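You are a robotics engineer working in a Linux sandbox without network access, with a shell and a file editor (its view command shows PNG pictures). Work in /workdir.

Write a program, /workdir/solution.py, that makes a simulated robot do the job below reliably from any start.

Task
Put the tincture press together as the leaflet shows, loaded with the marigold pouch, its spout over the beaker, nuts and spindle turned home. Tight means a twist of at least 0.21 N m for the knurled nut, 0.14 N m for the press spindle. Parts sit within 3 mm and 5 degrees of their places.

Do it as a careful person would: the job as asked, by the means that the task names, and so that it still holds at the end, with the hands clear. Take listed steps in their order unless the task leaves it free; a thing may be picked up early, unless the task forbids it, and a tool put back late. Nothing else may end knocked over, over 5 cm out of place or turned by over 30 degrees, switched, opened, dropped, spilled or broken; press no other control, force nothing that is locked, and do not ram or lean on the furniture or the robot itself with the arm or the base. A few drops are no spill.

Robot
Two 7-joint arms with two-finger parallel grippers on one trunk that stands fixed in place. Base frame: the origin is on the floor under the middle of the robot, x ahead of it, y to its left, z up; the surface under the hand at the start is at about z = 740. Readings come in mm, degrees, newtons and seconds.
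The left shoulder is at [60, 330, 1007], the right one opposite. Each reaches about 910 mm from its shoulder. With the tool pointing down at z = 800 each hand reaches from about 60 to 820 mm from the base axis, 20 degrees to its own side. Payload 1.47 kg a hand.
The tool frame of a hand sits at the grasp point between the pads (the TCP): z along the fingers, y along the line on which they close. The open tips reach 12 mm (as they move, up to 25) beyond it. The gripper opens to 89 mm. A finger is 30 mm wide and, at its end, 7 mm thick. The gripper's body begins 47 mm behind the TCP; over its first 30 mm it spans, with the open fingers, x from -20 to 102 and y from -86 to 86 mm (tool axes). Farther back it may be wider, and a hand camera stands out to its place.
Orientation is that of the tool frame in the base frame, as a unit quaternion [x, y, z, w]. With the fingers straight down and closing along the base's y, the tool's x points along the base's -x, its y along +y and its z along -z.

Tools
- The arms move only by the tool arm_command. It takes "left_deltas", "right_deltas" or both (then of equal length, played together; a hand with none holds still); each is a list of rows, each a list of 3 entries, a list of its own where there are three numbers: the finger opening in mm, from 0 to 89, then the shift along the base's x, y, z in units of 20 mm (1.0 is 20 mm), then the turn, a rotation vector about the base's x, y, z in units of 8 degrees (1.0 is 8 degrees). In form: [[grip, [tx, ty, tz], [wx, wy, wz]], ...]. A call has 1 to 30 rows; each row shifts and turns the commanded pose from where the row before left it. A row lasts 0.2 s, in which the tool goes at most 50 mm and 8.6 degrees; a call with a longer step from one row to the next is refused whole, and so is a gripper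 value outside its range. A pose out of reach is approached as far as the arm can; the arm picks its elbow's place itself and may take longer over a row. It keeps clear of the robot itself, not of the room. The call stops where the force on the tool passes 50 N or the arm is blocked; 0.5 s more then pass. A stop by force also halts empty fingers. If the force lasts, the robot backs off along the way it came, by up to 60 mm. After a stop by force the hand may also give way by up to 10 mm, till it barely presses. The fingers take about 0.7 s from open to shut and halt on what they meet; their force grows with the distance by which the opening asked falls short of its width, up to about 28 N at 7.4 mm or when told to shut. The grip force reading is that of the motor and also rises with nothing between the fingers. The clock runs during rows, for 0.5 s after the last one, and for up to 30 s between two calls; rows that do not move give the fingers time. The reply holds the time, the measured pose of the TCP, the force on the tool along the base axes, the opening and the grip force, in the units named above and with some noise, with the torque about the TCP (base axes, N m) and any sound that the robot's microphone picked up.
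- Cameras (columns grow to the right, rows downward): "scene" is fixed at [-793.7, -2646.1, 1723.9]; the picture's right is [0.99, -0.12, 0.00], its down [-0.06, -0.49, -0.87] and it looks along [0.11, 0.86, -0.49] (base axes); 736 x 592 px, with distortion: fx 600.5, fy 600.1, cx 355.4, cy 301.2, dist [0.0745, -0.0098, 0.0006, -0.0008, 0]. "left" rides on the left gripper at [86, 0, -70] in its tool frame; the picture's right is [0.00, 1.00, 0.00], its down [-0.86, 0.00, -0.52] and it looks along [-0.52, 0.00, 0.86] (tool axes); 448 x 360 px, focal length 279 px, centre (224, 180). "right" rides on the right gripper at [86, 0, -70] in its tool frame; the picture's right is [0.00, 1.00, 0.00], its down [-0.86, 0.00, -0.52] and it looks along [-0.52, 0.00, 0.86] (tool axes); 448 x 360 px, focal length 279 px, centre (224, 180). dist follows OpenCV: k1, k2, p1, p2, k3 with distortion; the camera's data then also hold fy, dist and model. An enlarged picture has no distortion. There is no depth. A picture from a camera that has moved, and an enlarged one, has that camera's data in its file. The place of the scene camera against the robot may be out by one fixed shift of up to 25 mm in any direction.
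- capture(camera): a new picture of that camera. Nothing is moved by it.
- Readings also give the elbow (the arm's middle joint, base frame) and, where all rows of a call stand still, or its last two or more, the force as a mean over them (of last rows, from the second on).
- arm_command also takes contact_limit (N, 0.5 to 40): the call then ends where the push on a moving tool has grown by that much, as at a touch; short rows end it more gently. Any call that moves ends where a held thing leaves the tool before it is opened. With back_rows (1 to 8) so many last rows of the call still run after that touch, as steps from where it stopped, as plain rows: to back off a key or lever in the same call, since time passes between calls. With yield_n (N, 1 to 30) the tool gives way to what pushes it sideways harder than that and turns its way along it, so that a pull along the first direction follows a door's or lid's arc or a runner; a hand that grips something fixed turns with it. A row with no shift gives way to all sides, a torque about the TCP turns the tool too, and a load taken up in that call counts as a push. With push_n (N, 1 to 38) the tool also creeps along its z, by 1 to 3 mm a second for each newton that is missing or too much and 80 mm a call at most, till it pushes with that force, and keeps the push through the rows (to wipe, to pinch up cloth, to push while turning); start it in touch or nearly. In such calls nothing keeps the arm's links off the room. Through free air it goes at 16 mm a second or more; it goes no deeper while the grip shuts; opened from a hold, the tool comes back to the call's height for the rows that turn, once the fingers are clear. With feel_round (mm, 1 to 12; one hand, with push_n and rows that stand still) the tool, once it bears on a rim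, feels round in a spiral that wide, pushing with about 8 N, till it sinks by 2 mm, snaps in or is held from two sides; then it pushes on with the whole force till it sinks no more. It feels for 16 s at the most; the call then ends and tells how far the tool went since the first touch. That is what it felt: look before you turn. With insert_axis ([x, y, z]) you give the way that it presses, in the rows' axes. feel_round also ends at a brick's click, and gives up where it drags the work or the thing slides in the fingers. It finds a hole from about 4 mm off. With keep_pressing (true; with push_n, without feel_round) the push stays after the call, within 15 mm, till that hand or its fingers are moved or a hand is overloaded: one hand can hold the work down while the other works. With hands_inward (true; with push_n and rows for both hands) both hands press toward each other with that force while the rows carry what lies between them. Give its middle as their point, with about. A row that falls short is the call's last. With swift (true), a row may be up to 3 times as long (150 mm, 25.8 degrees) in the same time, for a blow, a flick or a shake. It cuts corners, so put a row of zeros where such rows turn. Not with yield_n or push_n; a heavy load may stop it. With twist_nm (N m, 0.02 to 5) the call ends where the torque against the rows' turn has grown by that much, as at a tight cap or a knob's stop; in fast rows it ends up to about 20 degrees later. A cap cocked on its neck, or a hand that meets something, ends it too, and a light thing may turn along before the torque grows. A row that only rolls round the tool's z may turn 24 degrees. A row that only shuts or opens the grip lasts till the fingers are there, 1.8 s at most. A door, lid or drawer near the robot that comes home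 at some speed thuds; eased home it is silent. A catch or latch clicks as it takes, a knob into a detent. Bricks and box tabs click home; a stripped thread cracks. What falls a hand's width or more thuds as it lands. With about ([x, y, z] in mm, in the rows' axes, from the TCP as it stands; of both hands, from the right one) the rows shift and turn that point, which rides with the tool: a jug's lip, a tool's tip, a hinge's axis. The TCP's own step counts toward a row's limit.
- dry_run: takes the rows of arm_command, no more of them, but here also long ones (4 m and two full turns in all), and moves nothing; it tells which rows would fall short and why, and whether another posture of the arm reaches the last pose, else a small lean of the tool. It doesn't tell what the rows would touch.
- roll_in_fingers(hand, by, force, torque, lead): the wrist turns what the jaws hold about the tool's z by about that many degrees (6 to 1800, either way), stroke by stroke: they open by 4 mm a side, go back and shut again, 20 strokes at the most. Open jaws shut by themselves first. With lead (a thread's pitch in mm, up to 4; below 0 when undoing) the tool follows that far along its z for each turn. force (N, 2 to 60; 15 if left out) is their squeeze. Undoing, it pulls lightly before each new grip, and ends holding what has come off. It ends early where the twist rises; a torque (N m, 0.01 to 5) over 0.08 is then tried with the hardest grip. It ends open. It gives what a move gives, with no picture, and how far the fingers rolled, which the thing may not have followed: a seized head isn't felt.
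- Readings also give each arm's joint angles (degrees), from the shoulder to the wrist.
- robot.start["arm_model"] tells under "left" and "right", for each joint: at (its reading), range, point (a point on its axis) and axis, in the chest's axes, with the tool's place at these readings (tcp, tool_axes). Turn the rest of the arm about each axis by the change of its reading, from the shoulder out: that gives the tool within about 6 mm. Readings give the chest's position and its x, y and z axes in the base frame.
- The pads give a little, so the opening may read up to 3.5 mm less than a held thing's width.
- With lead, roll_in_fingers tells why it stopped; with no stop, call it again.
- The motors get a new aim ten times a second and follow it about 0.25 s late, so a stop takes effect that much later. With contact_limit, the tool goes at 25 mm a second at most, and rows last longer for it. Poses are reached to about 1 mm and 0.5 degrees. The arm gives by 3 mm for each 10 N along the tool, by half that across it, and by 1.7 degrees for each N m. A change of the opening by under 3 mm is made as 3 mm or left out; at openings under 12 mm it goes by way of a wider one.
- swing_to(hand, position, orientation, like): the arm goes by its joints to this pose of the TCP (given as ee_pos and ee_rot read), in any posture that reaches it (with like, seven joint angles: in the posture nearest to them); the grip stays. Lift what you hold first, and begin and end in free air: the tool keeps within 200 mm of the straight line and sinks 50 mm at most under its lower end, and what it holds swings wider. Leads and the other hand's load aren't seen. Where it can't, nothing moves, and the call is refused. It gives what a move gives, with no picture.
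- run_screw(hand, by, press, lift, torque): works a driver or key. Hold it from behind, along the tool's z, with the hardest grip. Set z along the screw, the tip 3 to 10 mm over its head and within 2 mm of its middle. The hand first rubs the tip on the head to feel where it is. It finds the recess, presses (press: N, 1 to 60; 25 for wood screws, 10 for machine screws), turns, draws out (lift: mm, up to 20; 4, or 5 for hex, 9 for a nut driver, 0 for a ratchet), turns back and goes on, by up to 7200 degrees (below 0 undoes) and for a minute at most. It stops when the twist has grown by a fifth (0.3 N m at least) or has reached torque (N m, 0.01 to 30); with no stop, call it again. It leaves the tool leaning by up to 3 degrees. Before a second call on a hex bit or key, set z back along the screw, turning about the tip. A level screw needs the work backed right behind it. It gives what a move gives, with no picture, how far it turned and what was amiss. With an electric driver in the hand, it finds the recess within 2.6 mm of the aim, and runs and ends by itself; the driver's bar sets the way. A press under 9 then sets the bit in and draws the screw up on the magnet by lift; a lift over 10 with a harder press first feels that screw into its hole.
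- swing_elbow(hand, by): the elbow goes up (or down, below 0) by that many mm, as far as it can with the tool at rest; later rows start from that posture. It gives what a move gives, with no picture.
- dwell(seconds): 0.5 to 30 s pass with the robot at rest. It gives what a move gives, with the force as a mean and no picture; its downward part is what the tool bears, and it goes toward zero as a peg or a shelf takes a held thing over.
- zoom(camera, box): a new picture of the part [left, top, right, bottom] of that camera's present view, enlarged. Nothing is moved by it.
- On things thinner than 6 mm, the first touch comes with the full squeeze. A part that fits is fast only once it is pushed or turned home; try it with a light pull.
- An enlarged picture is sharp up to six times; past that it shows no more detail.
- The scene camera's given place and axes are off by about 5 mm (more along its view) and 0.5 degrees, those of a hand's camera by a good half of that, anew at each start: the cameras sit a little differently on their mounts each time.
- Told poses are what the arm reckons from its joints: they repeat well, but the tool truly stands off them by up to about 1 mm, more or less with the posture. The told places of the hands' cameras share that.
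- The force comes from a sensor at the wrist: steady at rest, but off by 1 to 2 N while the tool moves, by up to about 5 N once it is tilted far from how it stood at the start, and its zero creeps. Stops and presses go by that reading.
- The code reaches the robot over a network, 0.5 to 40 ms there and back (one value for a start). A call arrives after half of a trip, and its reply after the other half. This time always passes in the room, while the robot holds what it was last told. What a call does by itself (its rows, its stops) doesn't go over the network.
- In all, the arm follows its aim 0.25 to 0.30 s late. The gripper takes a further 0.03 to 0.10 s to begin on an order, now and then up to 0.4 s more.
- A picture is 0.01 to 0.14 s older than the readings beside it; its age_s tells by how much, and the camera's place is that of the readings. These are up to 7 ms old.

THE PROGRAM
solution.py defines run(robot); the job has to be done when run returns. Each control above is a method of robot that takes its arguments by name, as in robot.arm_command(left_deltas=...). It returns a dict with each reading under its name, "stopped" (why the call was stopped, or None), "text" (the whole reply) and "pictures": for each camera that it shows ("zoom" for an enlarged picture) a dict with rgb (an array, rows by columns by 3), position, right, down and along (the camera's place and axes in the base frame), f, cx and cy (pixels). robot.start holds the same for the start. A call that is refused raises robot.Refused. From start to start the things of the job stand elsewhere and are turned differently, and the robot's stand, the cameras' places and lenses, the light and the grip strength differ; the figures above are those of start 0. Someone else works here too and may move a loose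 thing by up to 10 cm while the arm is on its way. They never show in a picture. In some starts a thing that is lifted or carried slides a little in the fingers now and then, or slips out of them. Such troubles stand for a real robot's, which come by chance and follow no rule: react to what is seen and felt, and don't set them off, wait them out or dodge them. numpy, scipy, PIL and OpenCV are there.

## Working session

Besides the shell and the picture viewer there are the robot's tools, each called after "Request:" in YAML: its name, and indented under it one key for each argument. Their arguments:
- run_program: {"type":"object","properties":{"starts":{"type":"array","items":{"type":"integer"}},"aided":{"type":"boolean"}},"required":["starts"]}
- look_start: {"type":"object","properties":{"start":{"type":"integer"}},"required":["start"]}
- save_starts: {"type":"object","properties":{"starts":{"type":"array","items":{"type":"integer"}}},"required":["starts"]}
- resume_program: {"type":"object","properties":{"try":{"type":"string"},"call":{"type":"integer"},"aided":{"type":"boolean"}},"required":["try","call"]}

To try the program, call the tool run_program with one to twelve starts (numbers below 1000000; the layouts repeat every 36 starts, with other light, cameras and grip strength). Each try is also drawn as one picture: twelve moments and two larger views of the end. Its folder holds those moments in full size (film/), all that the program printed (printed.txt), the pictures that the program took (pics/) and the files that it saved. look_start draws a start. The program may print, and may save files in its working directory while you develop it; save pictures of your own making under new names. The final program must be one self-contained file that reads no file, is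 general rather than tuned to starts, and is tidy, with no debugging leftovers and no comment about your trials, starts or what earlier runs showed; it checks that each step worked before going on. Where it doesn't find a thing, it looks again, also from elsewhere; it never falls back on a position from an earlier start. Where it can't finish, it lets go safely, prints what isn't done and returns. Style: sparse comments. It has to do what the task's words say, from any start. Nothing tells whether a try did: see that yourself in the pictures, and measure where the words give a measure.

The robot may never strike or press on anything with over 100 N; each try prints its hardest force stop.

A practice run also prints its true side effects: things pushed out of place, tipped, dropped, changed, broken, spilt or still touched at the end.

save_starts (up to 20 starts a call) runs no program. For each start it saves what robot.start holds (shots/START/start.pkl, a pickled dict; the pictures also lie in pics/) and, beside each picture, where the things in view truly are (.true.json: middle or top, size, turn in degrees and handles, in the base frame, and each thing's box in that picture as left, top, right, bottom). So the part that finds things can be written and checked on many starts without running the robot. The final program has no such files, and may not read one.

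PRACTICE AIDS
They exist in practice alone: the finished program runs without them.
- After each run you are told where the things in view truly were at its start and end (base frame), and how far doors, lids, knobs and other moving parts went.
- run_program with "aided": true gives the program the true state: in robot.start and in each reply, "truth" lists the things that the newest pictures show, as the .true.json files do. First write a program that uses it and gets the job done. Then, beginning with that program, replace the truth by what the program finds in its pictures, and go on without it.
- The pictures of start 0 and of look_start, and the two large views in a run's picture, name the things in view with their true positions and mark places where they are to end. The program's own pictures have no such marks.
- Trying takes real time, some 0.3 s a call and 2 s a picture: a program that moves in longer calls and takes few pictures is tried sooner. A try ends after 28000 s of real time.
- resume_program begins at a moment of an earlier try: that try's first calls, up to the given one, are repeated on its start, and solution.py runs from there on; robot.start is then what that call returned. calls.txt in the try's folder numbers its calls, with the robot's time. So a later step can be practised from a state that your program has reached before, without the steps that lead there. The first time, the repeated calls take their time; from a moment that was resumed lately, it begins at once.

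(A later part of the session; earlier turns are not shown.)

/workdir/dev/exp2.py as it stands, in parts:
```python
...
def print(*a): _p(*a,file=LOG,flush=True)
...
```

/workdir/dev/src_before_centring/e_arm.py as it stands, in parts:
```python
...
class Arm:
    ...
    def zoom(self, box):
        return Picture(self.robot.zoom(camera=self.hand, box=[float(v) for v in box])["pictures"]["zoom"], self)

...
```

```bash
cd /workdir && sed -n 291,540p src/h_job.py; cat src/i_run.py
```

```text
        for tap in itertools.chain([(0, 0)], itertools.islice(self.taps, 12)):
            arm.settle(pose((*tap, depth + 5)) @ seat @ inverse(arm.grasp), apply(arm.grasp, (0, 0, 0)))
            arm.tare()
            log("  entry", tap, vec(inverse(raised(seat, depth + 5)) @ arm.load.place), off(arm.load))  # DEV
            if self.lower(arm, seat, depth):
                return
            if arm.probe(seat[2, 3] + depth + 15 - arm.load.at[2], 12):
                break
            self.check_load(arm)
            if length(turn_between(first, arm.grasp)) > 5:
                break
        raise Trouble(f"the {arm.load.kind.name} did not go down to its seat")

    def lower(self, arm, seat, depth):
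        """Lowers the load, giving way where it rubs; False if it does not reach the seat."""
        def height():
            return arm.load.at[2] - seat[2, 3]

        # A part that spans both rods swings in the fingers before a touch is felt, so it is watched on the way.
        watched = arm.load.kind in (PAN, BAR)
        stops, limit, given, levelled, stalls = [depth - 5, depth - 15] * watched + [-3], 3.0, np.zeros(3), 0, 0
        for _ in range(18):
            before = height()
            way = next(stop for stop in stops if stop < before - 2) - before
            touched = arm.probe(way, limit - (watched and before > depth - 3), (max(before - depth + 4, 2), 7 * (before + way < 0)))
            log("  down", height(), touched, arm.force - arm.free_force, (arm.load.at - seat[:3, 3])[:2])  # DEV
            if height() < 5.5:
                return True
            stalls, on_rim = (stalls + 1) * (before - height() < 2), height() > depth - 2.5 - 2 * watched
            arm.play([raised(arm.aim, -touched)] * 3)
            push = arm.force - arm.free_force
            log("  stall", height(), push, arm.torque - arm.free_torque)  # DEV
            if watched:
                locate_load(arm, [arm.close_up(arm.load.outline(8))])
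            lean, guided = lean_of(arm.load.place) * watched, height() < depth - 12
            if stalls > 3 or levelled + lean > (11 if guided else 2.5):
                break
            if guided and lean > 1.5:
                levelled += lean
                log("  level", lean)  # DEV
                arm.play([turned(arm.aim, np.degrees(np.cross(arm.load.place[:3, 2], UP)), arm.load.at)] * 3, contact_limit=5)
            elif length(push[:2]) > max(1.2, 0.5 * push[2]) and length(given) < 3:
                aside = np.round(unit(push * (1, 1, 0)))
                given += aside
                arm.play([pose(aside + UP) @ arm.aim] * 2)
            elif push[2] > 0.6 and on_rim:
                break
            elif push[2] > 0.6 and touched:
                limit = min(limit + 1.5, 4.5 if watched else 9)
                arm.play([raised(arm.aim, 2)] * 2)
        return False

    def leave(self, arm, step, seat):
        self.let_go(arm)
        arm.move(list(arm.within_reach(np.array([raised(arm.aim, height) for height in (30, HOVER)]))))
        if not self.confirm(arm, step.kind, raised(seat, -step.sink)):
            raise Lost(f"the {step.kind.name} does not sit in its place")

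    def confirm(self, arm, kind, home):
        """Counts a part as mounted if the hand over its home, or else a little aside, sees it there."""
        pictures = []
        for aside in (False, True):
            if aside:
                self.go(arm, stood_back(raised(arm.aim, 40)))
            part = Part(kind, home)
            pictures.append(arm.close_up(part.outline(8)))
            score = locate([part], pictures, self.parts(), 3, len(pictures) - 1)
            log("LEFT", part.kind.name, score, vec(inverse(home) @ part.place), off(part)); keep(pictures[-1], "left", [part, *self.press])  # DEV
            if score > 0.47 and length(part.at - home[:3, 3]) < 4.5:
                self.press.append(part)
                return True
        return False

    def found_seated(self, step):
        """Looks whether a part that is nowhere on the table has got to its seat after all."""
        seat = self.seat(step)
        station = Station(self.arms, step.kind, grips_of(step.kind)[0], [seat], self.prisms(), 9, self.rise(step))
        carry = best_carry(station, station)
        self.go(carry.arm, raised(carry.target @ carry.hold, HOVER), afresh=True)
        carry.arm.grip(carry.width + PLAY)
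        return self.confirm(carry.arm, step.kind, seat if step.pitch else raised(seat, -step.sink))

    def fit(self, step):
        """Puts the step's part in its place; a threaded one stays in the hand."""
        if step.onto is HEAD:
            self.find_head()
        if step.kind in self.missing() and self.found_seated(step):
            return None
        for _ in range(6):
            part, carry, direct = self.plan(step)
            seat = self.measure_seat(step, carry) if direct else None
            if not self.take(part, carry):
                continue
            if direct:
                self.mount(carry.arm, step, seat)
                return None if step.pitch else self.leave(carry.arm, step, seat)
            self.set_down(carry.arm, carry.target)
            if not upright(carry.source):
                if lean_of(carry.target) < 80 and not step.kind.rack:
                    self.loose.remove(part)
                self.survey(self.overviews())
        raise Lost(f"the {step.kind.name} could not be taken")

    def centre(self, step):
        """Nudges the pouch, which lies loosely in the basket, to the middle with the tips of the shut fingers."""
        pouch, pan = self.press[-1], next(part for part in self.press if part.kind is PAN)
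        station = Station(self.arms, POUCH, pinch(0, 42.3, [(np.eye(4), 0)]), [pouch.place], self.prisms(but=pouch), 0, 105)
        carry = best_carry(station, station)
        arm, touch = carry.arm, pose(-pouch.at) @ carry.source @ carry.hold
        for look in range(6 * np.isfinite(carry.cost)):
            self.go(arm, stood_back(pose(pouch.at + (105 + 2 * look) * UP) @ touch))
            arm.grip(0)
            pictures = [arm.close_up(np.vstack([pan.outline(3), pouch.outline(3)]))]
            score = min(locate([part], pictures, self.parts(), 3) for part in (pan, pouch))
            miss = (pan.at - pouch.at) * (1, 1, 0)
            log("CENTRE", arm.hand, carry.cost, tool_angles(touch), score, miss[:2], off(pouch), off(pan), truth_of(BASKET)); keep(pictures[0], "centre", [pan, pouch])  # DEV
            if score > 0.3 and length(miss) < 1.3:
                return
            if score > 0.3 and look < 5:
                self.go(arm, pose(pouch.at + 20 * UP) @ touch)
                if arm.probe(-24, 2, (0, 8)):
                    arm.play([raised(arm.aim, -1)] * 3)
                    arm.play([pose(share * (miss + 0.7 * unit(miss))) @ arm.aim for share in (0.33, 0.67, 1, 1, 1, 1)])
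                arm.move([raised(arm.aim, 20)])
        print(f"The {step.kind.name} may lie a little off the middle of the basket.")

    def thread_of(self, step):
        if step not in self.threads:
            self.threads[step] = Thread(step, self.press[-1], self.seat(step)[2, 3] - step.sink)
        return self.threads[step]

    def start_thread(self, arm, step):
        """Gives the part that has just been set on its thread a first turn before letting go of it."""
        part, arm.load = arm.load, None
        tools = np.array([turned(arm.aim, -angle * UP, part.at) for angle in range(10, 190, 10)])
        free = np.isfinite(strain(arm, tools, part.kind.width + 10, self.prisms(), 35))
        self.press.append(part)
        arm.grip(0)
        self.thread_of(step).stroke(arm, 10 * np.argmin([*free, False]))
        arm.move([raised(arm.aim, 35)])

    def screw(self, step):
        """Turns the part that was fitted last clockwise, stroke by stroke, till it is tight."""
        for arm in self.arms:
            if arm.load:
                self.start_thread(arm, step)
        thread, part, kind = self.thread_of(step), self.press[-1], step.kind
        arm, start, sweep = best_stroke(self.arms, Part(kind, pose(thread.pivot)), self.prisms(but=part))
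        hold = pose(-thread.pivot) @ start
        self.go(arm, raised(thread.place(0) @ hold, 35), afresh=True)
        arm.grip(kind.width + 10)
        seen, pictures = Part(kind, thread.place(0)), [arm.close_up(part.outline(12))]
        score, first = locate([seen], pictures, self.parts(but=part), 6), 0
        lean = seen.at - thread.place(0)[:3, 3]
        log("SCREW", arm.hand, tool_angles(start), sweep, score, lean, off(seen)); keep(pictures[0], "screw", [seen, *self.press[:-1]])  # DEV
        if score < 0.25:
            raise Trouble(f"the {kind.name} does not sit on its thread")
        if length(lean) < 3.5:
            thread.pivot += lean
        else:
            # Fingers that close along the lean set it upright.
            first = min(range(0, sweep, 10), key=lambda angle: abs(lean @ heading(yaw_of(start) - angle)))
            arm.grip(kind.width + 20)
        self.go(arm, raised(thread.place(first) @ hold, 30))
        if arm.probe(-30, 4):
            raise Trouble(f"the fingers can't get round the {kind.name}")
        for _ in range(120):
            arm.tare()
            arm.grip(0)
            if not arm.holds(kind.width):
                raise Trouble(f"the fingers missed the {kind.name}")
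            thread.stroke(arm, sweep - first)
            if thread.done():
                log("TIGHT", kind.name, thread.best, thread.passes, thread.to_go)  # DEV
                if thread.best < step.tight:
                    print(f"The fingers slip over the {kind.name} at {thread.best:.2f} N m; it may not be tight.")
                return arm.move([raised(arm.aim, 35)])
            if thread.to_go < -600 and not thread.passes:
                thread.to_go = thread.length
                break
            back, first = (yaw_of(start) - yaw_of(arm.aim) + 30) % 360 - 30, 0
            arm.move([thread.place(angle) @ hold for angle in np.linspace(back, 0, 2 + int(abs(back) / 8.3))[1:]])
        raise Trouble(f"the {kind.name} does not get tight")

    def find_head(self):
        """Measures how the square on top of the spindle is turned."""
        self.press = [part for part in self.press if part.kind is not HEAD]
        spindle = next(part for part in self.press if part.kind is SPINDLE)
        head, arm, pictures = Part(HEAD, raised(spindle.place, 99)), min(self.arms, key=lambda arm: arm.aim[2, 3]), []
        out = bearing(head.at - arm.shoulder)
        for yaw in (out - 70, out + 70):
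            self.go(arm, tool_pose(head.at + 75 * UP - 25 * heading(yaw), yaw, 15))
            pictures.append(arm.close_up(head.outline(12)))
        locate([spindle], pictures, self.parts(), sag=1)
        head.place = raised(spindle.place, 99)
        face(head, pictures, 0.4)
        refine([head], pictures, self.parts(), (0.3, 0.3, 0.3, 0, 0, 3), (0.8, 0.5, 0.4))
        log("HEAD", rating([head], pictures, self.parts()), yaw_of(head.place), off(spindle)); [keep(p, "head", [spindle, head]) for p in pictures]  # DEV
        self.press.append(head)

    def withdraw(self, arm):
        """Frees a hand: it rises slowly till it is clear, and puts back what it holds."""
        if not arm.load:
            arm.grip(max(arm.opening, arm.gap + 8 * (arm.opening < arm.gap - 1)))
        lowest = arm.load.at[2] if arm.load else arm.tool[2, 3] - 25
        at_press = any(length((arm.tool[:3, 3] - base.at)[:2]) < 130 for base in self.press[:1])
        if arm.probe(max(0, (TABLE + ROD_TOP + 20 if at_press else TABLE + 60) - lowest), 12) and arm.load:
            self.loose.append(self.let_go(arm))
            self.withdraw(arm)
            raise Lost(f"the {self.loose[-1].kind.name} was let go where it stuck")
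        if arm.load:
            self.set_down(arm, arm.source)

    def persist(self, action, step):
        """Does the action; after trouble it frees the hands, looks anew if need be, and begins again."""
        trouble = None
        for _ in range(8):
            try:
                if trouble:
                    for arm in self.arms:
                        self.withdraw(arm)
                    if isinstance(trouble, Lost):
                        self.dropped.add(step.kind)
                        self.survey(self.overviews())
                return action(step)
            except (Trouble, self.robot.Refused) as new:
                log("TROUBLE", repr(new), [a.tool[:3, 3] for a in self.arms], truth_of(step.kind))  # DEV
                trouble = new
        raise trouble

    def carry_out(self, step):
        self.persist(self.fit, step)
        if step.kind is POUCH:
            self.persist(self.centre, step)
        if step.pitch:
            self.persist(self.screw, step)

    def unload(self, arm):
        """Lowers what a hand still holds till it rests on something, and lets go."""
        if arm.load:
            arm.probe(TABLE - 5 - arm.load.at[2], 3)
            self.loose.append(self.let_go(arm))
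            self.withdraw(arm)

    def clear_hands(self):
        for action, arm in itertools.product((self.withdraw, self.unload, self.park), self.arms):
            try:
                action(arm)
            except (Trouble, self.robot.Refused) as trouble:
                print(f"While putting the {arm.hand} hand away: {trouble}.")


def run(robot):
    job, steps = Job(robot), list(LEAFLET)
    try:
        job.get_ready()
        while steps:
            job.carry_out(steps[0])
            del steps[0]
        print("The press is put together.")
    except Exception as trouble:
        print(f"Stopped: {trouble}. Not done: {', '.join(step.kind.name for step in steps)}.")
    finally:
        job.clear_hands()
```

```bash
cd /workdir && cat src/g_bench.py; cat dev/hook.py dev/go.py dev/build.sh
```

```text
# ---------------------------------------------------------------- the bench

CELLS = plane(NEAR_CORNER, FAR_CORNER, TABLE, 5)


class Bench:
    """What is known of the things on the table, and how the arms get about among them."""

    def __init__(self, robot):
        self.robot = robot
        self.arms = [Arm(robot, hand) for hand in ("left", "right")]
        self.press, self.loose = [], []
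        self.fixtures = np.array([block(-100, 110, -280, 280, 1080)])
        self.free_table, self.racks = np.zeros((0, 4)), []
        self.surveys = 0

    def parts(self, but=None):
        return [part for part in self.press + self.loose if part is not but]

    def prisms(self, but=None):
        return np.vstack([self.fixtures, *(part.shape.prisms(part.place) for part in self.parts(but))])

    def missing(self):
        wanted = collections.Counter(step.kind for step in LEAFLET)
        wanted.subtract(part.kind for part in self.parts() + [arm.load for arm in self.arms if arm.load])
        return list(wanted.elements())

    def travel(self, arm, goal):
        path = route(arm, goal, self.prisms())
        if not arm.can_follow(path):
            arm.move(route(arm, tool_pose((*arm.aim[:2, 3], 1130), *tool_angles(arm.aim)), self.prisms()))
            arm.swing(arm.rest)
            path = route(arm, goal, self.prisms())
            if not arm.can_follow(path):
                raise Trouble(f"the {arm.hand} arm can't get there")
        arm.move(path)

    def park(self, arm):
        if length((arm.aim - arm.rest)[:3, 3]) > 5:
            self.travel(arm, arm.rest)
        if abs(arm.joints[2]) > 25:
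            arm.swing(arm.rest)

    def go(self, arm, goal, afresh=False):
        """Brings one hand to the goal with the other out of the way; afresh, it first undoes a twisted posture."""
        for other in self.arms:
            if other is not arm or (afresh and abs(arm.joints[2]) > 25):
                self.park(other)
        self.travel(arm, goal)

    def overviews(self):
        """Pictures of the whole table, from somewhat different places each time."""
        shift = [(0, 0, 0), (-20, 45, 0), (-20, -45, 0), (-50, 0, 0)][self.surveys % 4]
        self.surveys += 1
        pictures = []
        for arm in self.arms:
            for x, y in ((410, 130), (690, 130), (690, 390), (410, 390)):
                self.go(arm, tool_pose(np.add(shift, (x, y * arm.side, 1130)), 0, 31))
                pictures.append(arm.overview())
            arm.table_tint = table_tint(pictures[-4:])
        return pictures

    def finger_views(self, arm):
        views = []
        for gap, boxes in ((15, [(114, 183, 334, 360)]), (45, [(114, 183, 334, 360)]), (89, [(0, 206, 192, 360), (256, 206, 448, 360)])):
            arm.grip(gap)
            views += [arm.zoom(box) for box in boxes]
        return views

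    def press_views(self, arm):
        """Close pictures of the base and its rods from above, with the hand turned two ways."""
        base, views = self.press[0], []
        out = bearing(base.at - arm.shoulder)
        for yaw in (out - 60, out + 60):
            self.go(arm, tool_pose(base.at + 380 * UP - 38 * heading(yaw) - 20 * heading(out), yaw, 31))
            views.append(arm.close_up(apply(base.place, grid((-120, 56), (-104, 104), [14]))))
            views += [arm.close_up(apply(rod.place, grid((-12, 12), (-12, 12), (170, 212)))) for rod in self.press[1:]]
        return views

    def get_ready(self):
        """Calibrates the hand cameras, finds the press and its parts, and maps what else is in the way."""
        fingers = {}
        for arm in self.arms:
            arm.move([raised(arm.aim, max(0, 1100 - arm.aim[2, 3]))])
            arm.swing(arm.rest)
        for arm in self.arms:
            arm.move([tool_pose((410, 390 * arm.side, 1130), 0, 31)])
            fingers[arm] = self.finger_views(arm)
            calibrate(arm, fingers[arm])
        while not self.press:
            if self.surveys == 3:
                raise Trouble("the press base was not found")
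            pictures = self.overviews()
            self.press = take_stock([BASE], spot_standing(BASE, pictures, []), pictures, [])
        self.press += [Part(ROD, self.press[0].place @ pose((*at, 0))) for at in RODS]
        for arm in self.arms[::-1]:
            views = self.press_views(arm)
            search(self.press, views, [], flat_changes(6, 1, span(3, 1)), 1.0)
            agree = calibrate(arm, fingers[arm], self.press, views)
            log("calibrated", arm.hand, agree, vec(arm.mount), self.press[0].at, yaw_of(self.press[0].place))  # DEV
        self.survey(pictures)
        self.map_room(pictures)

    def survey(self, pictures):
        """Checks the loose parts and finds the missing ones; for those that these pictures don't show, it looks from elsewhere."""
        self.loose = [part for part in self.loose if not views_of(part, pictures, self.parts(but=part))
                      or verify(part, pictures, self.parts(but=part)) > 0.5]
        for again in range(3):
            if self.missing():
                pictures = self.overviews() if again else pictures
                likely = [part for kind in dict.fromkeys(self.missing()) for spot in (spot_standing, self.spot_tipped)
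                          for part in spot(kind, pictures, self.parts())]
                self.loose += take_stock(self.missing(), likely, pictures, self.parts())
                log("SURVEY missing", [kind.name for kind in self.missing()], "odd", odd_things()); [keep(p, "survey", self.parts()) for p in pictures]  # DEV

    def spot_tipped(self, kind, pictures, others):
        """Likely parts of this kind that have tipped over, on patches of the table that nothing known explains."""
        if not self.racks:
            return []
        bare = bare_table(CELLS, pictures)
        strange = ndimage.binary_closing(bare, iterations=12) & ~bare
        strange[strange] = gaps(as_balls(CELLS[strange]), self.prisms()).min(1) > 5
        labels, count = ndimage.label(ndimage.binary_opening(strange, np.ones((3, 3))))
        found = []
        for patch in sorted((CELLS[ndimage.binary_dilation(labels == k + 1, iterations=3)] for k in range(count)), key=len)[-10:]:
            views = sorted(pictures, key=lambda view: -view.shows(patch, others).mean() * view.scale(patch[0]))[:2]
            found += [spot_lying(kind, tilt, patch, views, others, 2.5) for tilt in kind.lies]
        return found

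    def map_room(self, pictures):
        """Adds the rack, the things behind the press and the side walls to the fixtures, and notes where the table is."""
        self.racks = [Part(part.kind, pose(part.at)) for part in self.loose if part.kind.rack]
        self.fixtures = np.vstack([self.fixtures, *(part.kind.rack.prisms(part.place) for part in self.racks)])
        bare = bare_table(CELLS, pictures)
        room = 5 * ndimage.distance_transform_edt(ndimage.binary_fill_holes(bare))
        stands = np.array([part.at for part in self.parts()])
        among = ((CELLS > stands.min(0) - 10) & (CELLS < stands.max(0) + 10))[..., :2].all(-1)
        self.free_table = np.dstack([CELLS, room * among])[::8, ::8].reshape(-1, 4)
        strange = ~bare & (CELLS[..., 0] > self.press[0].at[0] + 60)
        strange[strange] = gaps(as_balls(CELLS[strange]), self.prisms()).min(1) > 15
        strange = ndimage.binary_opening(strange, np.ones((5, 5)))
        fronts = ndimage.grey_opening(np.where(strange, CELLS[..., 0], FAR_CORNER[0]).min(0), 11)
        # A long straight front is the leaflet's, which leans back; anything else may rise sheer.
        runs = np.cumsum(np.abs(np.diff(fronts, prepend=0)) > 12)
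        leans, blocks = np.bincount(runs)[runs] > 50, []
        for (_, leaning), columns in itertools.groupby(range(len(fronts)), lambda k: (fronts[k] // 15, leans[k])):
            columns = list(columns)
            front, ys = fronts[columns].min(), CELLS[0, columns, 1]
            steps = ((0, 50), (25, 120), (60, 200), (100, 290)) if leaning else ((0, 150), (60, 290))
            blocks += [block(front + back, front + 300, ys[0] - 5, ys[-1] + 5, TABLE + height) for back, height in steps]
        for side in (1, -1):
            y = side * max(540, *(side * part.at[1] + 160 for part in self.parts()))
            blocks.append(block(300, 1200, y, y + side * 100, 1000))
        self.fixtures = np.vstack([self.fixtures, blocks])


# ---- development hooks
import pickle as _pk, time as _tm
_LOG = open('log.txt', 'w'); _T0 = _tm.time(); _CLOCK = [0.0]; _N = [0]
np.set_printoptions(suppress=True, precision=2, linewidth=200)
def log(*a):
    print(f'[{_N[0]} {_CLOCK[0]:.0f}s rt{_tm.time() - _T0:.0f}]', *[round(float(x), 2) if isinstance(x, (float, np.floating)) else x for x in a], file=_LOG, flush=True)
LIMIT = 7500
class Spy:
    def __init__(s, robot): s.robot = robot; s.start = robot.start; s.Refused = robot.Refused; s.truth = robot.start.get('truth'); s.last = robot.start; _SPY.append(s); s.fill()
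    def fill(s):
        if 'left' in s.start.get('pictures', {}) and 'arm_model' in s.start: return
        old = _pk.load(open('/workdir/shots/0/start.pkl', 'rb'))
        s.start = {**{k: v for k, v in old.items() if k != 'pictures'}, **s.start, 'pictures': {h: s.capture(camera=h)['pictures'][h] for h in ('left', 'right')}}
    def __getattr__(s, name):
        def call(**kw):
            if _tm.time() - _T0 > LIMIT: raise RuntimeError('dev time limit')
            r = getattr(s.robot, name)(**kw); _N[0] += 1
            if 'clock' in r: _CLOCK[0] = r['clock']
            if r.get('truth'):
                s.truth = r['truth']
                for t in s.truth:
                    if t['tilt'] > 9 and t['name'] != 'leaflet': _ODD[t['name']] = (t['centre'], t['tilt'], t['yaw'])
            if 'left_elbow' in r: s.last = r
            if 'out of reach' in r['text']: log('REACH', [l for l in r['text'].split('\n') if 'out of reach' in l])
            if r.get('stopped') and 'as much as was asked' not in r['stopped']: log('STOP', r['stopped'][:110])
            for l in r['text'].split('\n'):
                if 'sound' in l or 'heard' in l or 'microphone' in l: log('SOUND', l)
            return r
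        return call
_K = [0]; _ODD = {}
def odd_things():
    d = dict(_ODD); _ODD.clear(); return d
def truth_of(kind): return [(t["centre"], t["tilt"]) for t in _SPY[-1].truth or [] if kind.name in t["name"]]
def keep(p, tag, extra=None):
    _K[0] += 1
    if isinstance(extra, Part): extra = [extra]
    if isinstance(extra, list): extra = [(q.kind.name, q.place) for q in extra]
    _pk.dump(dict(png=cv2.imencode('.png', p.rgb)[1], f=p.f, centre=p.centre, told=p.tool @ p.arm.camera, tool=p.tool, gap=p.gap0, hand=p.arm.hand,
                  mount=p.arm.mount, camera=p.arm.camera, extra=extra, tint=p.arm.table_tint, load=p.load and (p.load.kind.name, p.grasp)), open(f'k{_K[0]:03d}_{_N[0]}_{tag}.pkl', 'wb'))
_pinit = Picture.__init__
def _pi(s, data, arm): _pinit(s, data, arm); s.gap0 = arm.gap
Picture.__init__ = _pi
def vec(T): return np.r_[T[:3, 3], Rotation.from_matrix(T[:3, :3]).as_rotvec(degrees=True)]
_SPY = []
def off(part):
    L = [t for t in _SPY[-1].truth or [] if part.kind.name in t['name']]
    if not L: return ''
    t = min(L, key=lambda t: length(np.array(t['centre'][:2]) - part.at[:2]))
    if not upright(part.place) or t['tilt'] > 20:
        c = part.shape.corners(); mid = apply(part.place, (c.min(0) + c.max(0)) / 2); t = min(L, key=lambda t: length(np.array(t['centre']) - mid))
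        return f"LYING err {(mid - t['centre']).round(1)} tilt {t['tilt']}/{lean_of(part.place):.1f} yaw {t['yaw']}/{bearing(part.place[:3, 2]):.0f} centre {t['centre']}"
    at = np.array([*t['centre'][:2], t['foot_top_z'][0]]); yaw = t['yaw'] + 90 * (part.kind in (PAN, BAR))
    if part.kind is PAN: at = at + 10.3 * heading(yaw)
    return f"ERR {(part.at - at).round(1)} yaw {wrap(yaw_of(part.place) - yaw, part.kind.period) if part.kind.period else yaw:.1f} tilt {t['tilt']}/{lean_of(part.place):.1f} true {at.round(1)}"
def save_state(job, tag):
    S = dict(press=[(p.kind.name, p.place) for p in job.press], loose=[(p.kind.name, p.place) for p in job.loose], fixtures=job.fixtures, free_table=job.free_table, racks=[(p.kind.name, p.place) for p in job.racks], surveys=job.surveys,
             arms=[dict(mount=a.mount, table_tint=a.table_tint, camera=a.camera, focal=a.focal, frame=a.frame, aim=a.aim, opening=a.opening, shoulder=a.shoulder, grasp=a.grasp, width=a.width, source=a.source, load=a.load and a.load.kind.name) for a in job.arms])
    _pk.dump(S, open(f'state_{tag}_{_N[0]}.pkl', 'wb'))
KINDS = {k.name: k for k in (BASE, ROD, HEAD, *(s.kind for s in LEAFLET))}
def load_state(job, f):
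    S = _pk.load(open(f, 'rb'))
    job.press, job.loose = ([Part(KINDS[n], T) for n, T in S[k]] for k in ('press', 'loose'))
    job.racks = [Part(KINDS[n], T) for n, T in S.get('racks', [])]
    job.fixtures, job.free_table, job.surveys = S['fixtures'], S['free_table'], S['surveys']
    for a, d in zip(job.arms, S['arms']):
        a.__dict__.update(d)
        if a.load: a.load = Part(KINDS[a.load], a.tool @ a.grasp)
import traceback
def run(robot):
    job = Job(Spy(robot))
    try:
        if RESUME: load_state(job, RESUME)
        else: job.get_ready()
        for k, step in enumerate(LEAFLET):
            if not FIRST <= k < STEPS: continue
            if not (RESUME and k == FIRST and SCREW_ONLY):
                save_state(job, k)
                job.persist(job.fit, step)
                if step.kind is POUCH: job.persist(job.centre, step)
            if step.pitch:
                save_state(job, f'{k}s')
                job.persist(job.screw, step)
        save_state(job, STEPS)
    except Exception:
        log('FAIL', traceback.format_exc())
    job.clear_hands()
    import resource; log('done', resource.getrusage(0).ru_maxrss // 1024, 'MB', _tm.process_time(), 's cpu')
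STEPS = 13; FIRST = 0; RESUME = None; SCREW_ONLY = False
#!/bin/bash
# build.sh FILE...: sources + hooks + given dev files; build.sh final: tidy program
cd /workdir
if [ "$1" = final ]; then cat src/*.py | grep -v '# DEV$' > solution.py
else cat src/*.py dev/hook.py "$@" > solution.py; fi
python -m py_compile solution.py && wc -l solution.py
```

```bash
cd /workdir && grep -h "STOP" runs/0[45]*/log.txt | grep -v "torque grew" | grep -v "as much as was asked" | sed -E 's/^\[[^]]*\] //' | cut -c1-140 | sed -E 's/row [0-9]+/row N/' | sort | uniq -c | sort -rn | head -20; grep -l "passed its limit" runs/*/log.txt; grep "passed its limit" runs/054_start109/log.txt | cut -c1-600; cat runs/054_start109/printed.txt | tail -5
```

```text
     24 STOP stopped in row N (left hand): the held thing left the tool; the commanded pose is now the measured one
      6 STOP stopped in row N (right hand): the held thing left the tool; the commanded pose is now the measured one
      1 STOP stopped in row N (left hand): the force on the tool passed its limit at 50 N (the readings are from after the 
runs/016_start4/log.txt
runs/054_start109/log.txt
[319 356s rt404] STOP stopped in row 1 (left hand): the force on the tool passed its limit at 50 N (the readings are from after the 
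```

```bash
cd /workdir && grep -B3 -A3 "passed its limit" runs/016_start4/log.txt | cut -c1-260; ls runs/054_start109/pics | sed -n 1,5p; ls runs/054_start109/pics | grep -E "^3(1|2)"; grep -h " grip " runs/05[04]*/log.txt | awk '$5>21 && $5<24.5' | cut -c1-140 | head -40
```

```text
w0 [([372.0, 417.0, 750.0], -114.0, 0, [740.0, 760.0])]
fine 5.7 [382.6, 412.3, 776.3] [-24.01, -0.53, -0.83] F [-7.0, -1.3, 31.8] T [-0.67, 0.45, -0.01] g 31.9 4.6 []
fine 6.7 [383.0, 410.4, 775.3] [-24.24, -0.12, -0.56] F [0.6, 1.1, 2.4] T [0.03, 0.04, -0.03] g 36.9 0.1 ['stops so far: 1, the hardest at 53 N', 'stopped in row 1 (left hand): the force on the tool passed its limit at 53 N (the readings are from after the sto
tare 8.3 [382.3, 409.9, 775.8] [-24.13, 0.02, -0.47] F [-0.7, -0.8, 4.5] T [0.03, 0.1, 0.0] g 31.5 1.0 ['stops so far: 1, the hardest at 53 N']
pin0 [([392.0, 447.0, 750.0], -116.0, 0, [740.0, 760.0])]
close 9.7 [382.7, 410.1, 776.4] [-24.13, 0.02, -0.47] F [-0.6, 1.0, 5.4] T [0.02, 0.05, -0.03] g 0.0 22.9 ['stops so far: 1, the hardest at 53 N']
--
still 41.2 [439.9, 411.0, 769.7] [-112.18, 0.06, -0.1] F [-0.1, -0.1, -1.9] T [-0.02, -0.1, 0.0] g 4.9 26.3 ['stops so far: 1, the hardest at 53 N']
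open 42.2 [440.0, 411.0, 769.8] [-112.18, 0.06, -0.1] F [0.0, -0.2, 0.1] T [0.03, 0.0, 0.0] g 20.1 0.0 ['stops so far: 1, the hardest at 53 N']
w2 [([385.0, 433.0, 750.0], -112.0, 0, [740.0, 760.0])]
stopped stopped in row 2 (left hand): the force on the tool passed its limit at 50 N (the readings are from after the stop); the commanded pose is now the measured one
fine 48.9 [395.7, 428.9, 769.8] [-22.47, -0.83, -1.82] F [-5.5, -1.2, 23.4] T [-0.98, 0.5, -0.15] g 68.0 8.2 ['stops so far: 2, the hardest at 53 N']
fine 50.2 [397.6, 430.5, 758.8] [-21.9, 0.01, 1.86] F [-2.6, -2.8, 22.3] T [-0.01, 0.02, 0.05] g 74.1 11.3 ['stops so far: 2, the hardest at 53 N']
tare 51.2 [397.5, 430.4, 758.9] [-21.9, 0.01, 1.86] F [-2.5, -2.6, 22.2] T [-0.02, 0.03, 0.03] g 73.7 11.3 ['stops so far: 2, the hardest at 53 N']
000_left.json
000_left.png
000_right.json
000_right.png
000_scene.json
312_zoom.json
312_zoom.png
322_zoom.json
322_zoom.png
326_zoom.json
326_zoom.png
[417 440s rt463] grip 22.1 18.1 [ 0.15 -0.14  0.55] grasp [-0.13  0.    0.43] y 0.22
[1025 1452s rt2860] grip 23.9 19.4 [-1.43  0.03 -0.97] grasp [-0.26  0.    0.58] y 0.47
[319 356s rt404] grip 22.4 16.1 [-0.59 -0.13  1.08] grasp [-0.52  0.    0.2 ] y 0.58
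[883 1340s rt2626] grip 24.0 16.8 [0.53 0.56 0.09] grasp [-0.39  0.    0.08] y 0.11
[309 343s rt378] grip 23.2 16.5 [ 0.3  -0.02  0.36] grasp [-0.06  0.   -0.2 ] y 0.27
[881 1336s rt2676] grip 24.0 17.3 [-0.1  -0.59  1.09] grasp [ 0.04  0.   -0.57] y -0.37
[318 354s rt399] grip 23.2 16.8 [-0.32  0.72  0.1 ] grasp [-0.44  0.    0.21] y 0.13
[906 1387s rt2792] grip 24.1 16.6 [-0.97 -0.06 -0.11] grasp [-0.6   0.    0.68] y -0.16
[994 1448s rt2842] grip 24.1 16.5 [-0.73 -0.13 -0.3 ] grasp [-0.44  0.    1.24] y 0.05
[330 386s rt431] grip 23.1 21.3 [-0.77 -0.37  0.14] grasp [ 0.23  0.   -0.2 ] y -0.05
[951 1381s rt2750] grip 24.0 21.7 [ 0.5  -0.06  0.29] grasp [-0.67  0.   -0.07] y 0.03
[436 462s rt501] grip 24.0 18.7 [-0.24  0.21  0.17] grasp [ 0.32  0.   -0.19] y 0.7
[518 518s rt550] grip 24.0 18.6 [-0.02  0.09  0.08] grasp [-0.11  0.   -0.46] y 0.26
[1142 1530s rt2699] grip 24.0 16.7 [-0.09 -0.09 -0.11] grasp [-0.26  0.    0.48] y -0.33
[408 425s rt450] grip 23.5 16.9 [ 0.06  0.08 -0.16] grasp [0.64 0.   0.28] y -0.76
[1017 1477s rt2797] grip 24.1 16.7 [-0.37  1.22  0.16] grasp [-0.37  0.   -0.03] y -0.06
[311 348s rt365] grip 22.8 16.8 [ 0.05 -0.09 -0.48] grasp [0.92 0.   0.43] y -0.32
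[893 1326s rt2631] grip 23.9 16.4 [-0.58  0.76  0.36] grasp [ 0.45  0.   -0.15] y 0.04
[376 448s rt482] grip 21.9 17.5 [-0.83 -0.71  1.19] grasp [-0.32  0.   -0.25] y -0.6
[467 573s rt633] grip 21.9 18.8 [-0.67  0.9  -0.19] grasp [0.1  0.   0.16] y -0.14
[1110 1633s rt3242] grip 24.0 19.1 [-0.31  0.3   0.11] grasp [-0.4   0.    0.32] y 0.14
```

```bash
cd /workdir && sed -n '/^\[56[0-9] /,/^\[62[0-9] /p' runs/054_start74/log.txt | cut -c1-200 | head -90
```

```text
[563 690s rt780]   turn 2120.0 0.0 [-0.25  0.12  0.11] 0.01 0.0 0 28.1 [708.09  42.11] 970.8 False
[564 692s rt792] STOP stopped in row 9 (left hand): the torque grew by the amount asked; the commanded pose is now the measured one
[564 692s rt792]   turn 2047.93 72.07 [-1.8 -0.3  1.3] -0.03 0.0 0 28.1 [708.08  42.12] 970.6 True
[565 694s rt796]   turn 2047.33 72.67 [-1.76 -0.58  1.3 ] -0.0 0.0 0 28.1 [708.08  42.12] 970.6 False
[566 695s rt800]   turn 2046.73 73.27 [ 1.07 -2.01  1.25] 0.02 0.0 0 28.1 [708.08  42.12] 970.5 False
[567 696s rt805]   turn 2046.13 73.87 [ 0.96 -2.27  1.29] 0.01 0.0 0 28.1 [708.08  42.12] 970.6 False
[568 697s rt809]   turn 2045.53 74.47 [ 0.89 -2.31  1.29] 0.02 0.0 0 28.1 [708.08  42.12] 970.6 False
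[569 698s rt814]   turn 2044.93 75.07 [ 0.88 -2.5   1.33] 0.01 0.01 0 28.1 [708.08  42.12] 970.6 False
[570 700s rt820]   turn 1996.93 123.07 [-2.1 -1.7  1.4] 0.04 0.01 0 28.1 [708.08  42.12] 970.3 False
[573 706s rt827]   turn 1996.93 0.0 [ 1.03 -0.89  0.06] -0.0 0.01 0 27.5 [707.9  42.1] 970.6 False
[574 709s rt837] STOP stopped in row 9 (left hand): the torque grew by the amount asked; the commanded pose is now the measured one
[574 709s rt837]   turn 1925.15 71.78 [-1.98 -1.82  1.39] -0.02 0.01 0 27.5 [707.96  42.02] 970.3 True
[575 710s rt841]   turn 1924.55 72.38 [-4.95 -0.53  2.05] 0.02 0.01 0 27.5 [707.96  42.02] 970.3 False
[576 711s rt845]   turn 1923.95 72.98 [-4.79 -0.5   2.01] 0.01 0.01 0 27.5 [707.96  42.02] 970.3 False
[577 712s rt849]   turn 1923.35 73.58 [-5.09 -0.7   1.97] 0.04 0.01 0 27.5 [707.96  42.02] 970.3 False
[578 714s rt853]   turn 1922.75 74.18 [-5.33 -0.76  2.02] -0.01 0.01 0 27.5 [707.96  42.02] 970.3 False
[579 715s rt858]   turn 1922.15 74.78 [-5.16 -0.73  1.79] 0.04 0.02 0 27.5 [707.96  42.02] 970.3 False
[580 716s rt864]   turn 1874.15 122.78 [-6.38 -0.62  2.79] 0.09 0.02 0 27.5 [707.96  42.02] 970.2 False
[583 723s rt871]   turn 1874.15 0.0 [ 0.42 -0.21  0.03] 0.0 0.02 0 27.5 [707.46  41.95] 969.9 False
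[584 725s rt881] STOP stopped in row 9 (left hand): the torque grew by the amount asked; the commanded pose is now the measured one
[584 725s rt881]   turn 1802.31 71.84 [-1.57 -0.24  1.38] -0.01 0.02 0 27.2 [707.48  41.93] 969.8 True
[585 726s rt886]   turn 1801.71 72.44 [ 0.95 -1.8   1.43] -0.01 0.02 0 27.2 [707.48  41.93] 969.8 False
[586 728s rt890]   turn 1801.11 73.04 [ 0.69 -1.96  1.38] 0.02 0.02 0 27.2 [707.48  41.93] 969.8 False
[587 729s rt895]   turn 1800.51 73.64 [ 0.76 -2.22  1.51] 0.01 0.02 0 27.2 [707.48  41.93] 969.8 False
[588 730s rt900]   turn 1799.91 74.24 [ 1.05 -2.15  1.56] 0.01 0.02 0 27.2 [707.48  41.93] 969.8 False
[589 731s rt904]   turn 1799.31 74.84 [ 0.91 -1.83  1.57] 0.01 0.02 0 27.2 [707.48  41.93] 969.8 False
[590 733s rt913]   turn 1751.31 122.84 [ 0.73 -2.54  1.48] 0.03 0.02 0 27.2 [707.48  41.93] 969.6 False
[593 739s rt921]   turn 1751.31 0.0 [ 1.15 -0.84 -0.07] -0.02 0.02 0 27.2 [707.51  41.93] 969.3 False
[594 742s rt932] STOP stopped in row 9 (left hand): the torque grew by the amount asked; the commanded pose is now the measured one
[594 742s rt932]   turn 1679.58 71.73 [-1.68 -0.45  1.46] -0.0 0.02 0 27.2 [707.58  41.85] 969.0 True
[595 743s rt937]   turn 1678.98 72.33 [-4.75  0.44  1.91] -0.03 0.02 0 26.9 [707.58  41.85] 969.0 False
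[596 744s rt942]   turn 1678.38 72.93 [-4.93  0.44  1.67] -0.01 0.02 0 26.9 [707.58  41.85] 969.0 False
[597 746s rt947]   turn 1677.78 73.53 [-2.2  -0.84  1.28] 0.0 0.02 0 26.9 [707.58  41.85] 969.0 False
[598 747s rt951]   turn 1677.18 74.13 [-4.69  0.62  1.53] 0.0 0.02 0 26.9 [707.58  41.85] 969.0 False
[599 748s rt955]   turn 1676.58 74.73 [-1.96 -0.52  1.3 ] 0.01 0.02 0 26.9 [707.58  41.85] 969.0 False
[600 750s rt963]   turn 1628.58 122.73 [-2.18  0.25  1.36] 0.02 0.02 0 26.9 [707.58  41.85] 968.9 False
[603 756s rt971]   turn 1628.58 0.0 [-0.24  0.16  0.11] -0.0 0.02 0 27.2 [707.41  41.82] 969.4 False
[604 759s rt984] STOP stopped in row 9 (left hand): the torque grew by the amount asked; the commanded pose is now the measured one
[604 759s rt984]   turn 1556.94 71.65 [-1.57 -0.32  1.58] -0.03 0.02 0 27.2 [707.4   41.84] 969.0 True
[605 760s rt989]   turn 1556.34 72.25 [-1.53 -0.71  1.48] 0.02 0.02 0 27.2 [707.4   41.84] 969.0 False
[606 761s rt994]   turn 1555.74 72.85 [-1.77 -1.1   1.58] 0.03 0.02 0 27.2 [707.4   41.84] 969.0 False
[607 762s rt999]   turn 1555.14 73.45 [-1.8  -1.19  1.53] 0.03 0.02 0 27.2 [707.4   41.84] 969.0 False
[608 763s rt1003]   turn 1554.54 74.05 [-1.88 -1.15  1.49] 0.04 0.02 0 27.2 [707.4   41.84] 969.0 False
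[609 764s rt1008]   turn 1553.94 74.65 [-1.89 -1.05  1.52] 0.01 0.03 0 27.2 [707.4   41.84] 969.0 False
[610 766s rt1016]   turn 1505.94 122.65 [-0.67 -0.02  1.58] 0.06 0.03 0 27.2 [707.4   41.84] 968.8 False
[613 772s rt1023]   turn 1505.94 0.0 [ 1.18 -0.78 -0.07] -0.02 0.03 0 27.5 [707.35  41.83] 968.9 False
[614 775s rt1034] STOP stopped in row 9 (left hand): the torque grew by the amount asked; the commanded pose is now the measured one
[614 775s rt1034]   turn 1433.9 72.04 [-1.37 -0.19  1.4 ] -0.06 0.03 0 27.2 [707.42  41.75] 968.6 True
[615 776s rt1039]   turn 1433.3 72.64 [-1.62 -0.53  1.56] -0.01 0.03 0 27.2 [707.42  41.75] 968.6 False
[616 777s rt1044]   turn 1432.7 73.24 [-1.92 -0.77  1.52] 0.01 0.03 0 27.2 [707.42  41.75] 968.6 False
[617 779s rt1048]   turn 1432.1 73.84 [-2.02 -1.18  1.56] -0.02 0.03 0 27.2 [707.42  41.75] 968.5 False
[618 780s rt1053]   turn 1431.5 74.44 [-2.09 -1.28  1.58] 0.02 0.03 0 27.2 [707.42  41.75] 968.5 False
[619 781s rt1058]   turn 1430.9 75.04 [-2.02 -1.1   1.56] 0.0 0.03 0 27.2 [707.42  41.75] 968.6 False
[620 783s rt1065]   turn 1382.9 123.04 [-0.87  0.41  1.7 ] 0.03 0.03 0 27.2 [707.42  41.75] 968.5 False
```

```bash
cd /workdir && cp solution.py dev/solution_go054.py && cat > solution.py <<'EOF'
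def run(robot):
    z=[0,0,0]
    r=robot.arm_command(left_deltas=[[20.5,z,z]])
    print(r['text'])
    r=robot.arm_command(left_deltas=[[39.7,z,z]])
    print(r['left_finger_gap'], r['left_contact_force'], r['left_ee_pos'])
    for g in (36,33,30,27,24,20.5,17):
        r=robot.arm_command(left_deltas=[[g,z,z]])
        print(g, r['left_finger_gap'], r['left_grasp_force'], r['left_contact_force'], r['left_ee_pos'], r['stopped'])
    robot.zoom(camera='left', box=[140,200,310,360])
EOF
```

```text
(no output)
```

Request:
resume_program:
  try: "054_start109"
  call: 318
  aided: true

```text
start 109: the program ran to its end; ended at 366 s after 10 calls; force stops 0; side effects: press ram is still touched; picture: runs/055_start109/film.png
truly, at the start (base frame, mm): small beaker middle [348.0, -122.0, 759.0], turned -150.0 degrees; juice pan middle [431.0, 224.0, 750.0], turned 171.0 degrees; drain plate middle [575.0, 252.0, 746.0], turned 139.0 degrees; press basket middle [714.0, 319.0, 771.0], turned 5.0 degrees; marigold pouch middle [531.0, 372.0, 761.0], turned -127.0 degrees; pressing plate middle [625.0, 135.0, 752.0], turned 141.0 degrees; spacer tube middle [588.0, -205.0, 804.0], turned -90.0 degrees; spacer tube middle [588.0, -260.0, 804.0], turned -90.0 degrees; crossbar middle [652.0, -461.0, 752.0], turned 96.0 degrees; handwheel middle [469.0, -267.0, 750.0], turned 157.0 degrees; knurled nut middle [633.0, -272.0, 748.0], turned 154.0 degrees; knurled nut middle [404.0, -20.0, 748.0], turned -82.0 degrees; press spindle middle [588.0, -330.0, 802.0], turned -90.0 degrees; press base middle [526.0, -30.0, 846.0], turned -90.0 degrees
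truly, at the end (base frame, mm): small beaker middle [478.0, -29.0, 773.0], turned -90.0 degrees; juice pan middle [547.0, -30.0, 808.0], turned -90.0 degrees; drain plate middle [558.0, -30.0, 808.0], turned 129.0 degrees; press basket middle [559.0, -30.0, 833.0], turned -34.0 degrees; marigold pouch middle [559.0, -31.0, 835.0], turned -118.0 degrees; pressing plate middle [625.0, 135.0, 752.0], turned 140.0 degrees; spacer tube middle [588.0, -205.0, 804.0], turned -90.0 degrees; spacer tube middle [588.0, -260.0, 804.0], turned -90.0 degrees; crossbar middle [652.0, -461.0, 752.0], turned 96.0 degrees; handwheel middle [469.0, -267.0, 750.0], turned 157.0 degrees; knurled nut middle [633.0, -272.0, 748.0], turned 154.0 degrees; knurled nut middle [404.0, -20.0, 748.0], turned -82.0 degrees; press spindle middle [588.0, -330.0, 802.0], turned -90.0 degrees; press base middle [526.0, -30.0, 846.0], turned -90.0 degrees; leaflet middle [801.0, -4.0, 873.0], turned -90.0 degrees; sage jar middle [891.0, 476.0, 805.0], turned -88.0 degrees
clock: 356.2
left_ee_pos: [624.3, 136.7, 775.9]
left_ee_rot: [0.864, -0.502, 0.036, 0.022]
left_contact_force: [-0.4, -0.2, 0.7]
left_mean force: [-0.3, -0.16, 0.41]
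left_wrist_torque: [0.03, -0.03, 0.02]
left_finger_gap: 24.0
left_grasp_force: 18.8
left_joint angles: [5.3, 36.8, 14.5, 100.8, -8.0, 40.0, -37.6]
left_elbow: [274.1, 297.0, 1211.0]
right_ee_pos: [339.8, -409.6, 1129.9]
right_ee_rot: [0.985, -0.001, 0.173, 0.001]
right_contact_force: [0.9, 0.4, -0.2]
right_mean force: [0.61, 0.37, -0.02]
right_wrist_torque: [-0.05, 0.11, -0.02]
right_finger_gap: 20.0
right_grasp_force: 0.1
right_joint angles: [-16.0, -51.3, -2.9, 136.4, 3.8, 76.0, -18.5]
right_elbow: [-129.2, -279.0, 1231.0]
left joints allow a turn about the tool's z of: [160.0, -250.0]
chest position: [0.1, 0.1, 1007.1]
chest axes: [[1.0, 0.0, 0.0], [0.0, 1.0, 0.0], [0.0, 0.0, 1.0]]
40.0 [-0.3, -0.1, 0.2] [624.2, 136.7, 775.8]
36 36.0 0.0 [-0.7, 0.0, 0.3] [624.3, 136.7, 775.8] None
33 32.8 0.0 [-0.2, -0.1, 0.1] [624.3, 136.7, 775.8] None
30 30.0 0.0 [-0.3, 0.0, 0.3] [624.3, 136.7, 775.9] None
27 26.8 0.0 [-0.4, -0.2, 0.3] [624.3, 136.7, 775.9] None
24 24.0 0.3 [-0.3, 0.1, 0.5] [624.3, 136.7, 775.9] None
20.5 22.4 16.4 [0.4, -0.6, 2.4] [623.6, 136.4, 777.5] None
17 22.4 22.2 [0.2, -0.5, 2.6] [623.6, 136.4, 777.5] None
```

```bash
cd /workdir && cat > solution.py <<'EOF'
def run(robot):
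    z=[0,0,0]
    for dz in (0,2,1,2):
        robot.arm_command(left_deltas=[[39.7,[0,0,dz/20],z],[39.7,z,z]])
        for k in range(6):
            r0=robot.arm_command(left_deltas=[[39.7,z,z]])
            r=robot.arm_command(left_deltas=[[20.5,z,z]])
            print(dz, r0['left_ee_pos'], r['left_finger_gap'], r['left_grasp_force'], r['left_contact_force'], r['left_ee_pos'], r['left_wrist_torque'], r['stopped'])
        robot.arm_command(left_deltas=[[39.7,z,z]])
EOF
```

```text
(no output)
```

Request:
resume_program:
  try: "054_start109"
  call: 318
  aided: true

```text
start 109: the program ran to its end; ended at 422 s after 56 calls; force stops 0; side effects: none; picture: runs/056_start109/film.png
truly, at the start (base frame, mm): small beaker middle [348.0, -122.0, 759.0], turned -150.0 degrees; juice pan middle [431.0, 224.0, 750.0], turned 171.0 degrees; drain plate middle [575.0, 252.0, 746.0], turned 139.0 degrees; press basket middle [714.0, 319.0, 771.0], turned 5.0 degrees; marigold pouch middle [531.0, 372.0, 761.0], turned -127.0 degrees; pressing plate middle [625.0, 135.0, 752.0], turned 141.0 degrees; spacer tube middle [588.0, -205.0, 804.0], turned -90.0 degrees; spacer tube middle [588.0, -260.0, 804.0], turned -90.0 degrees; crossbar middle [652.0, -461.0, 752.0], turned 96.0 degrees; handwheel middle [469.0, -267.0, 750.0], turned 157.0 degrees; knurled nut middle [633.0, -272.0, 748.0], turned 154.0 degrees; knurled nut middle [404.0, -20.0, 748.0], turned -82.0 degrees; press spindle middle [588.0, -330.0, 802.0], turned -90.0 degrees; press base middle [526.0, -30.0, 846.0], turned -90.0 degrees
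truly, at the end (base frame, mm): small beaker middle [478.0, -29.0, 773.0], turned -90.0 degrees; juice pan middle [547.0, -30.0, 808.0], turned -90.0 degrees; press basket middle [559.0, -30.0, 833.0], turned -34.0 degrees; pressing plate middle [626.0, 133.0, 752.0], turned 142.0 degrees; spacer tube middle [588.0, -205.0, 804.0], turned -90.0 degrees; spacer tube middle [588.0, -260.0, 804.0], turned -90.0 degrees; crossbar middle [652.0, -461.0, 752.0], turned 96.0 degrees; handwheel middle [469.0, -267.0, 750.0], turned 157.0 degrees; knurled nut middle [404.0, -20.0, 748.0], turned -82.0 degrees; press spindle middle [588.0, -330.0, 802.0], turned -90.0 degrees; press base middle [526.0, -30.0, 846.0], turned -90.0 degrees; leaflet middle [801.0, -4.0, 873.0], turned -90.0 degrees; sage jar middle [891.0, 476.0, 805.0], turned -88.0 degrees
0 [624.0, 136.6, 775.8] 22.0 16.1 [-1.0, -0.3, 3.3] [624.3, 136.6, 777.4] [0.07, -0.1, 0.03] None
0 [623.9, 136.4, 776.1] 22.0 16.0 [-0.6, 0.4, 2.7] [624.4, 136.4, 777.3] [0.0, -0.04, 0.02] None
0 [623.9, 136.3, 775.5] 22.0 16.4 [0.2, -0.1, 3.0] [624.7, 136.3, 777.1] [-0.01, -0.02, 0.02] None
0 [623.6, 136.7, 775.3] 22.0 17.8 [0.2, -0.5, 2.1] [623.8, 136.6, 777.2] [0.03, 0.0, 0.02] None
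0 [623.7, 136.5, 775.8] 22.0 18.1 [-0.7, 0.1, 2.4] [624.2, 136.7, 777.4] [0.05, -0.03, 0.02] None
0 [624.1, 136.6, 775.7] 22.0 16.5 [-0.9, 0.4, 2.8] [624.1, 136.4, 777.3] [0.0, -0.03, 0.02] None
2 [623.8, 136.7, 777.8] 22.0 16.7 [-0.5, -0.2, 0.0] [623.8, 136.7, 777.8] [0.02, -0.05, 0.02] None
2 [623.8, 136.7, 777.8] 22.0 16.6 [0.0, 0.1, 0.1] [623.8, 136.7, 777.8] [-0.03, 0.01, 0.01] None
2 [623.8, 136.7, 777.8] 22.0 17.2 [-0.1, 0.1, 0.2] [623.8, 136.6, 777.8] [-0.03, 0.02, 0.01] None
2 [623.8, 136.7, 777.8] 22.0 16.5 [-0.1, 0.0, 0.0] [623.8, 136.7, 777.8] [0.0, 0.0, 0.01] None
2 [623.8, 136.7, 777.8] 22.0 16.5 [-0.3, -0.3, 0.5] [623.8, 136.7, 777.8] [0.04, -0.04, 0.01] None
2 [623.8, 136.7, 777.8] 22.0 16.4 [0.0, -0.2, 0.0] [623.8, 136.7, 777.8] [0.02, -0.02, 0.01] None
1 [623.9, 136.6, 778.7] 22.0 16.6 [-0.4, 0.2, 0.2] [623.9, 136.6, 778.7] [-0.05, -0.04, 0.02] None
1 [623.9, 136.6, 778.7] 22.0 16.3 [-0.6, -0.1, 0.0] [623.9, 136.6, 778.7] [0.0, -0.04, 0.02] None
1 [623.9, 136.6, 778.7] 22.0 16.7 [-0.4, 0.0, -0.1] [623.9, 136.6, 778.7] [-0.04, -0.07, 0.03] None
1 [623.9, 136.6, 778.7] 22.0 16.7 [-0.3, 0.0, 0.1] [623.9, 136.7, 778.7] [-0.02, -0.05, 0.02] None
1 [623.9, 136.7, 778.7] 22.0 16.7 [-0.2, 0.3, 0.3] [623.9, 136.7, 778.7] [-0.07, -0.03, 0.02] None
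1 [623.9, 136.6, 778.7] 22.0 16.5 [-0.2, -0.2, 0.0] [623.9, 136.6, 778.7] [0.01, -0.02, 0.02] None
2 [623.7, 136.7, 780.5] 22.0 16.8 [-0.2, -0.1, -0.1] [623.7, 136.7, 780.5] [0.02, -0.02, 0.01] None
2 [623.7, 136.7, 780.5] 22.0 16.5 [-0.4, 0.1, 0.1] [623.7, 136.7, 780.5] [-0.03, -0.08, 0.0] None
2 [623.7, 136.7, 780.5] 22.0 16.6 [-0.3, 0.2, 0.1] [623.7, 136.7, 780.5] [-0.04, -0.05, 0.01] None
2 [623.7, 136.7, 780.5] 22.0 17.1 [-0.2, 0.0, 0.0] [623.7, 136.7, 780.5] [0.0, -0.03, 0.01] None
2 [623.7, 136.7, 780.5] 22.0 16.5 [-0.2, -0.1, -0.2] [623.7, 136.7, 780.5] [0.01, -0.04, 0.01] None
2 [623.7, 136.7, 780.5] 22.0 16.6 [-0.2, -0.2, 0.3] [623.7, 136.7, 780.5] [0.01, 0.02, 0.01] None
```

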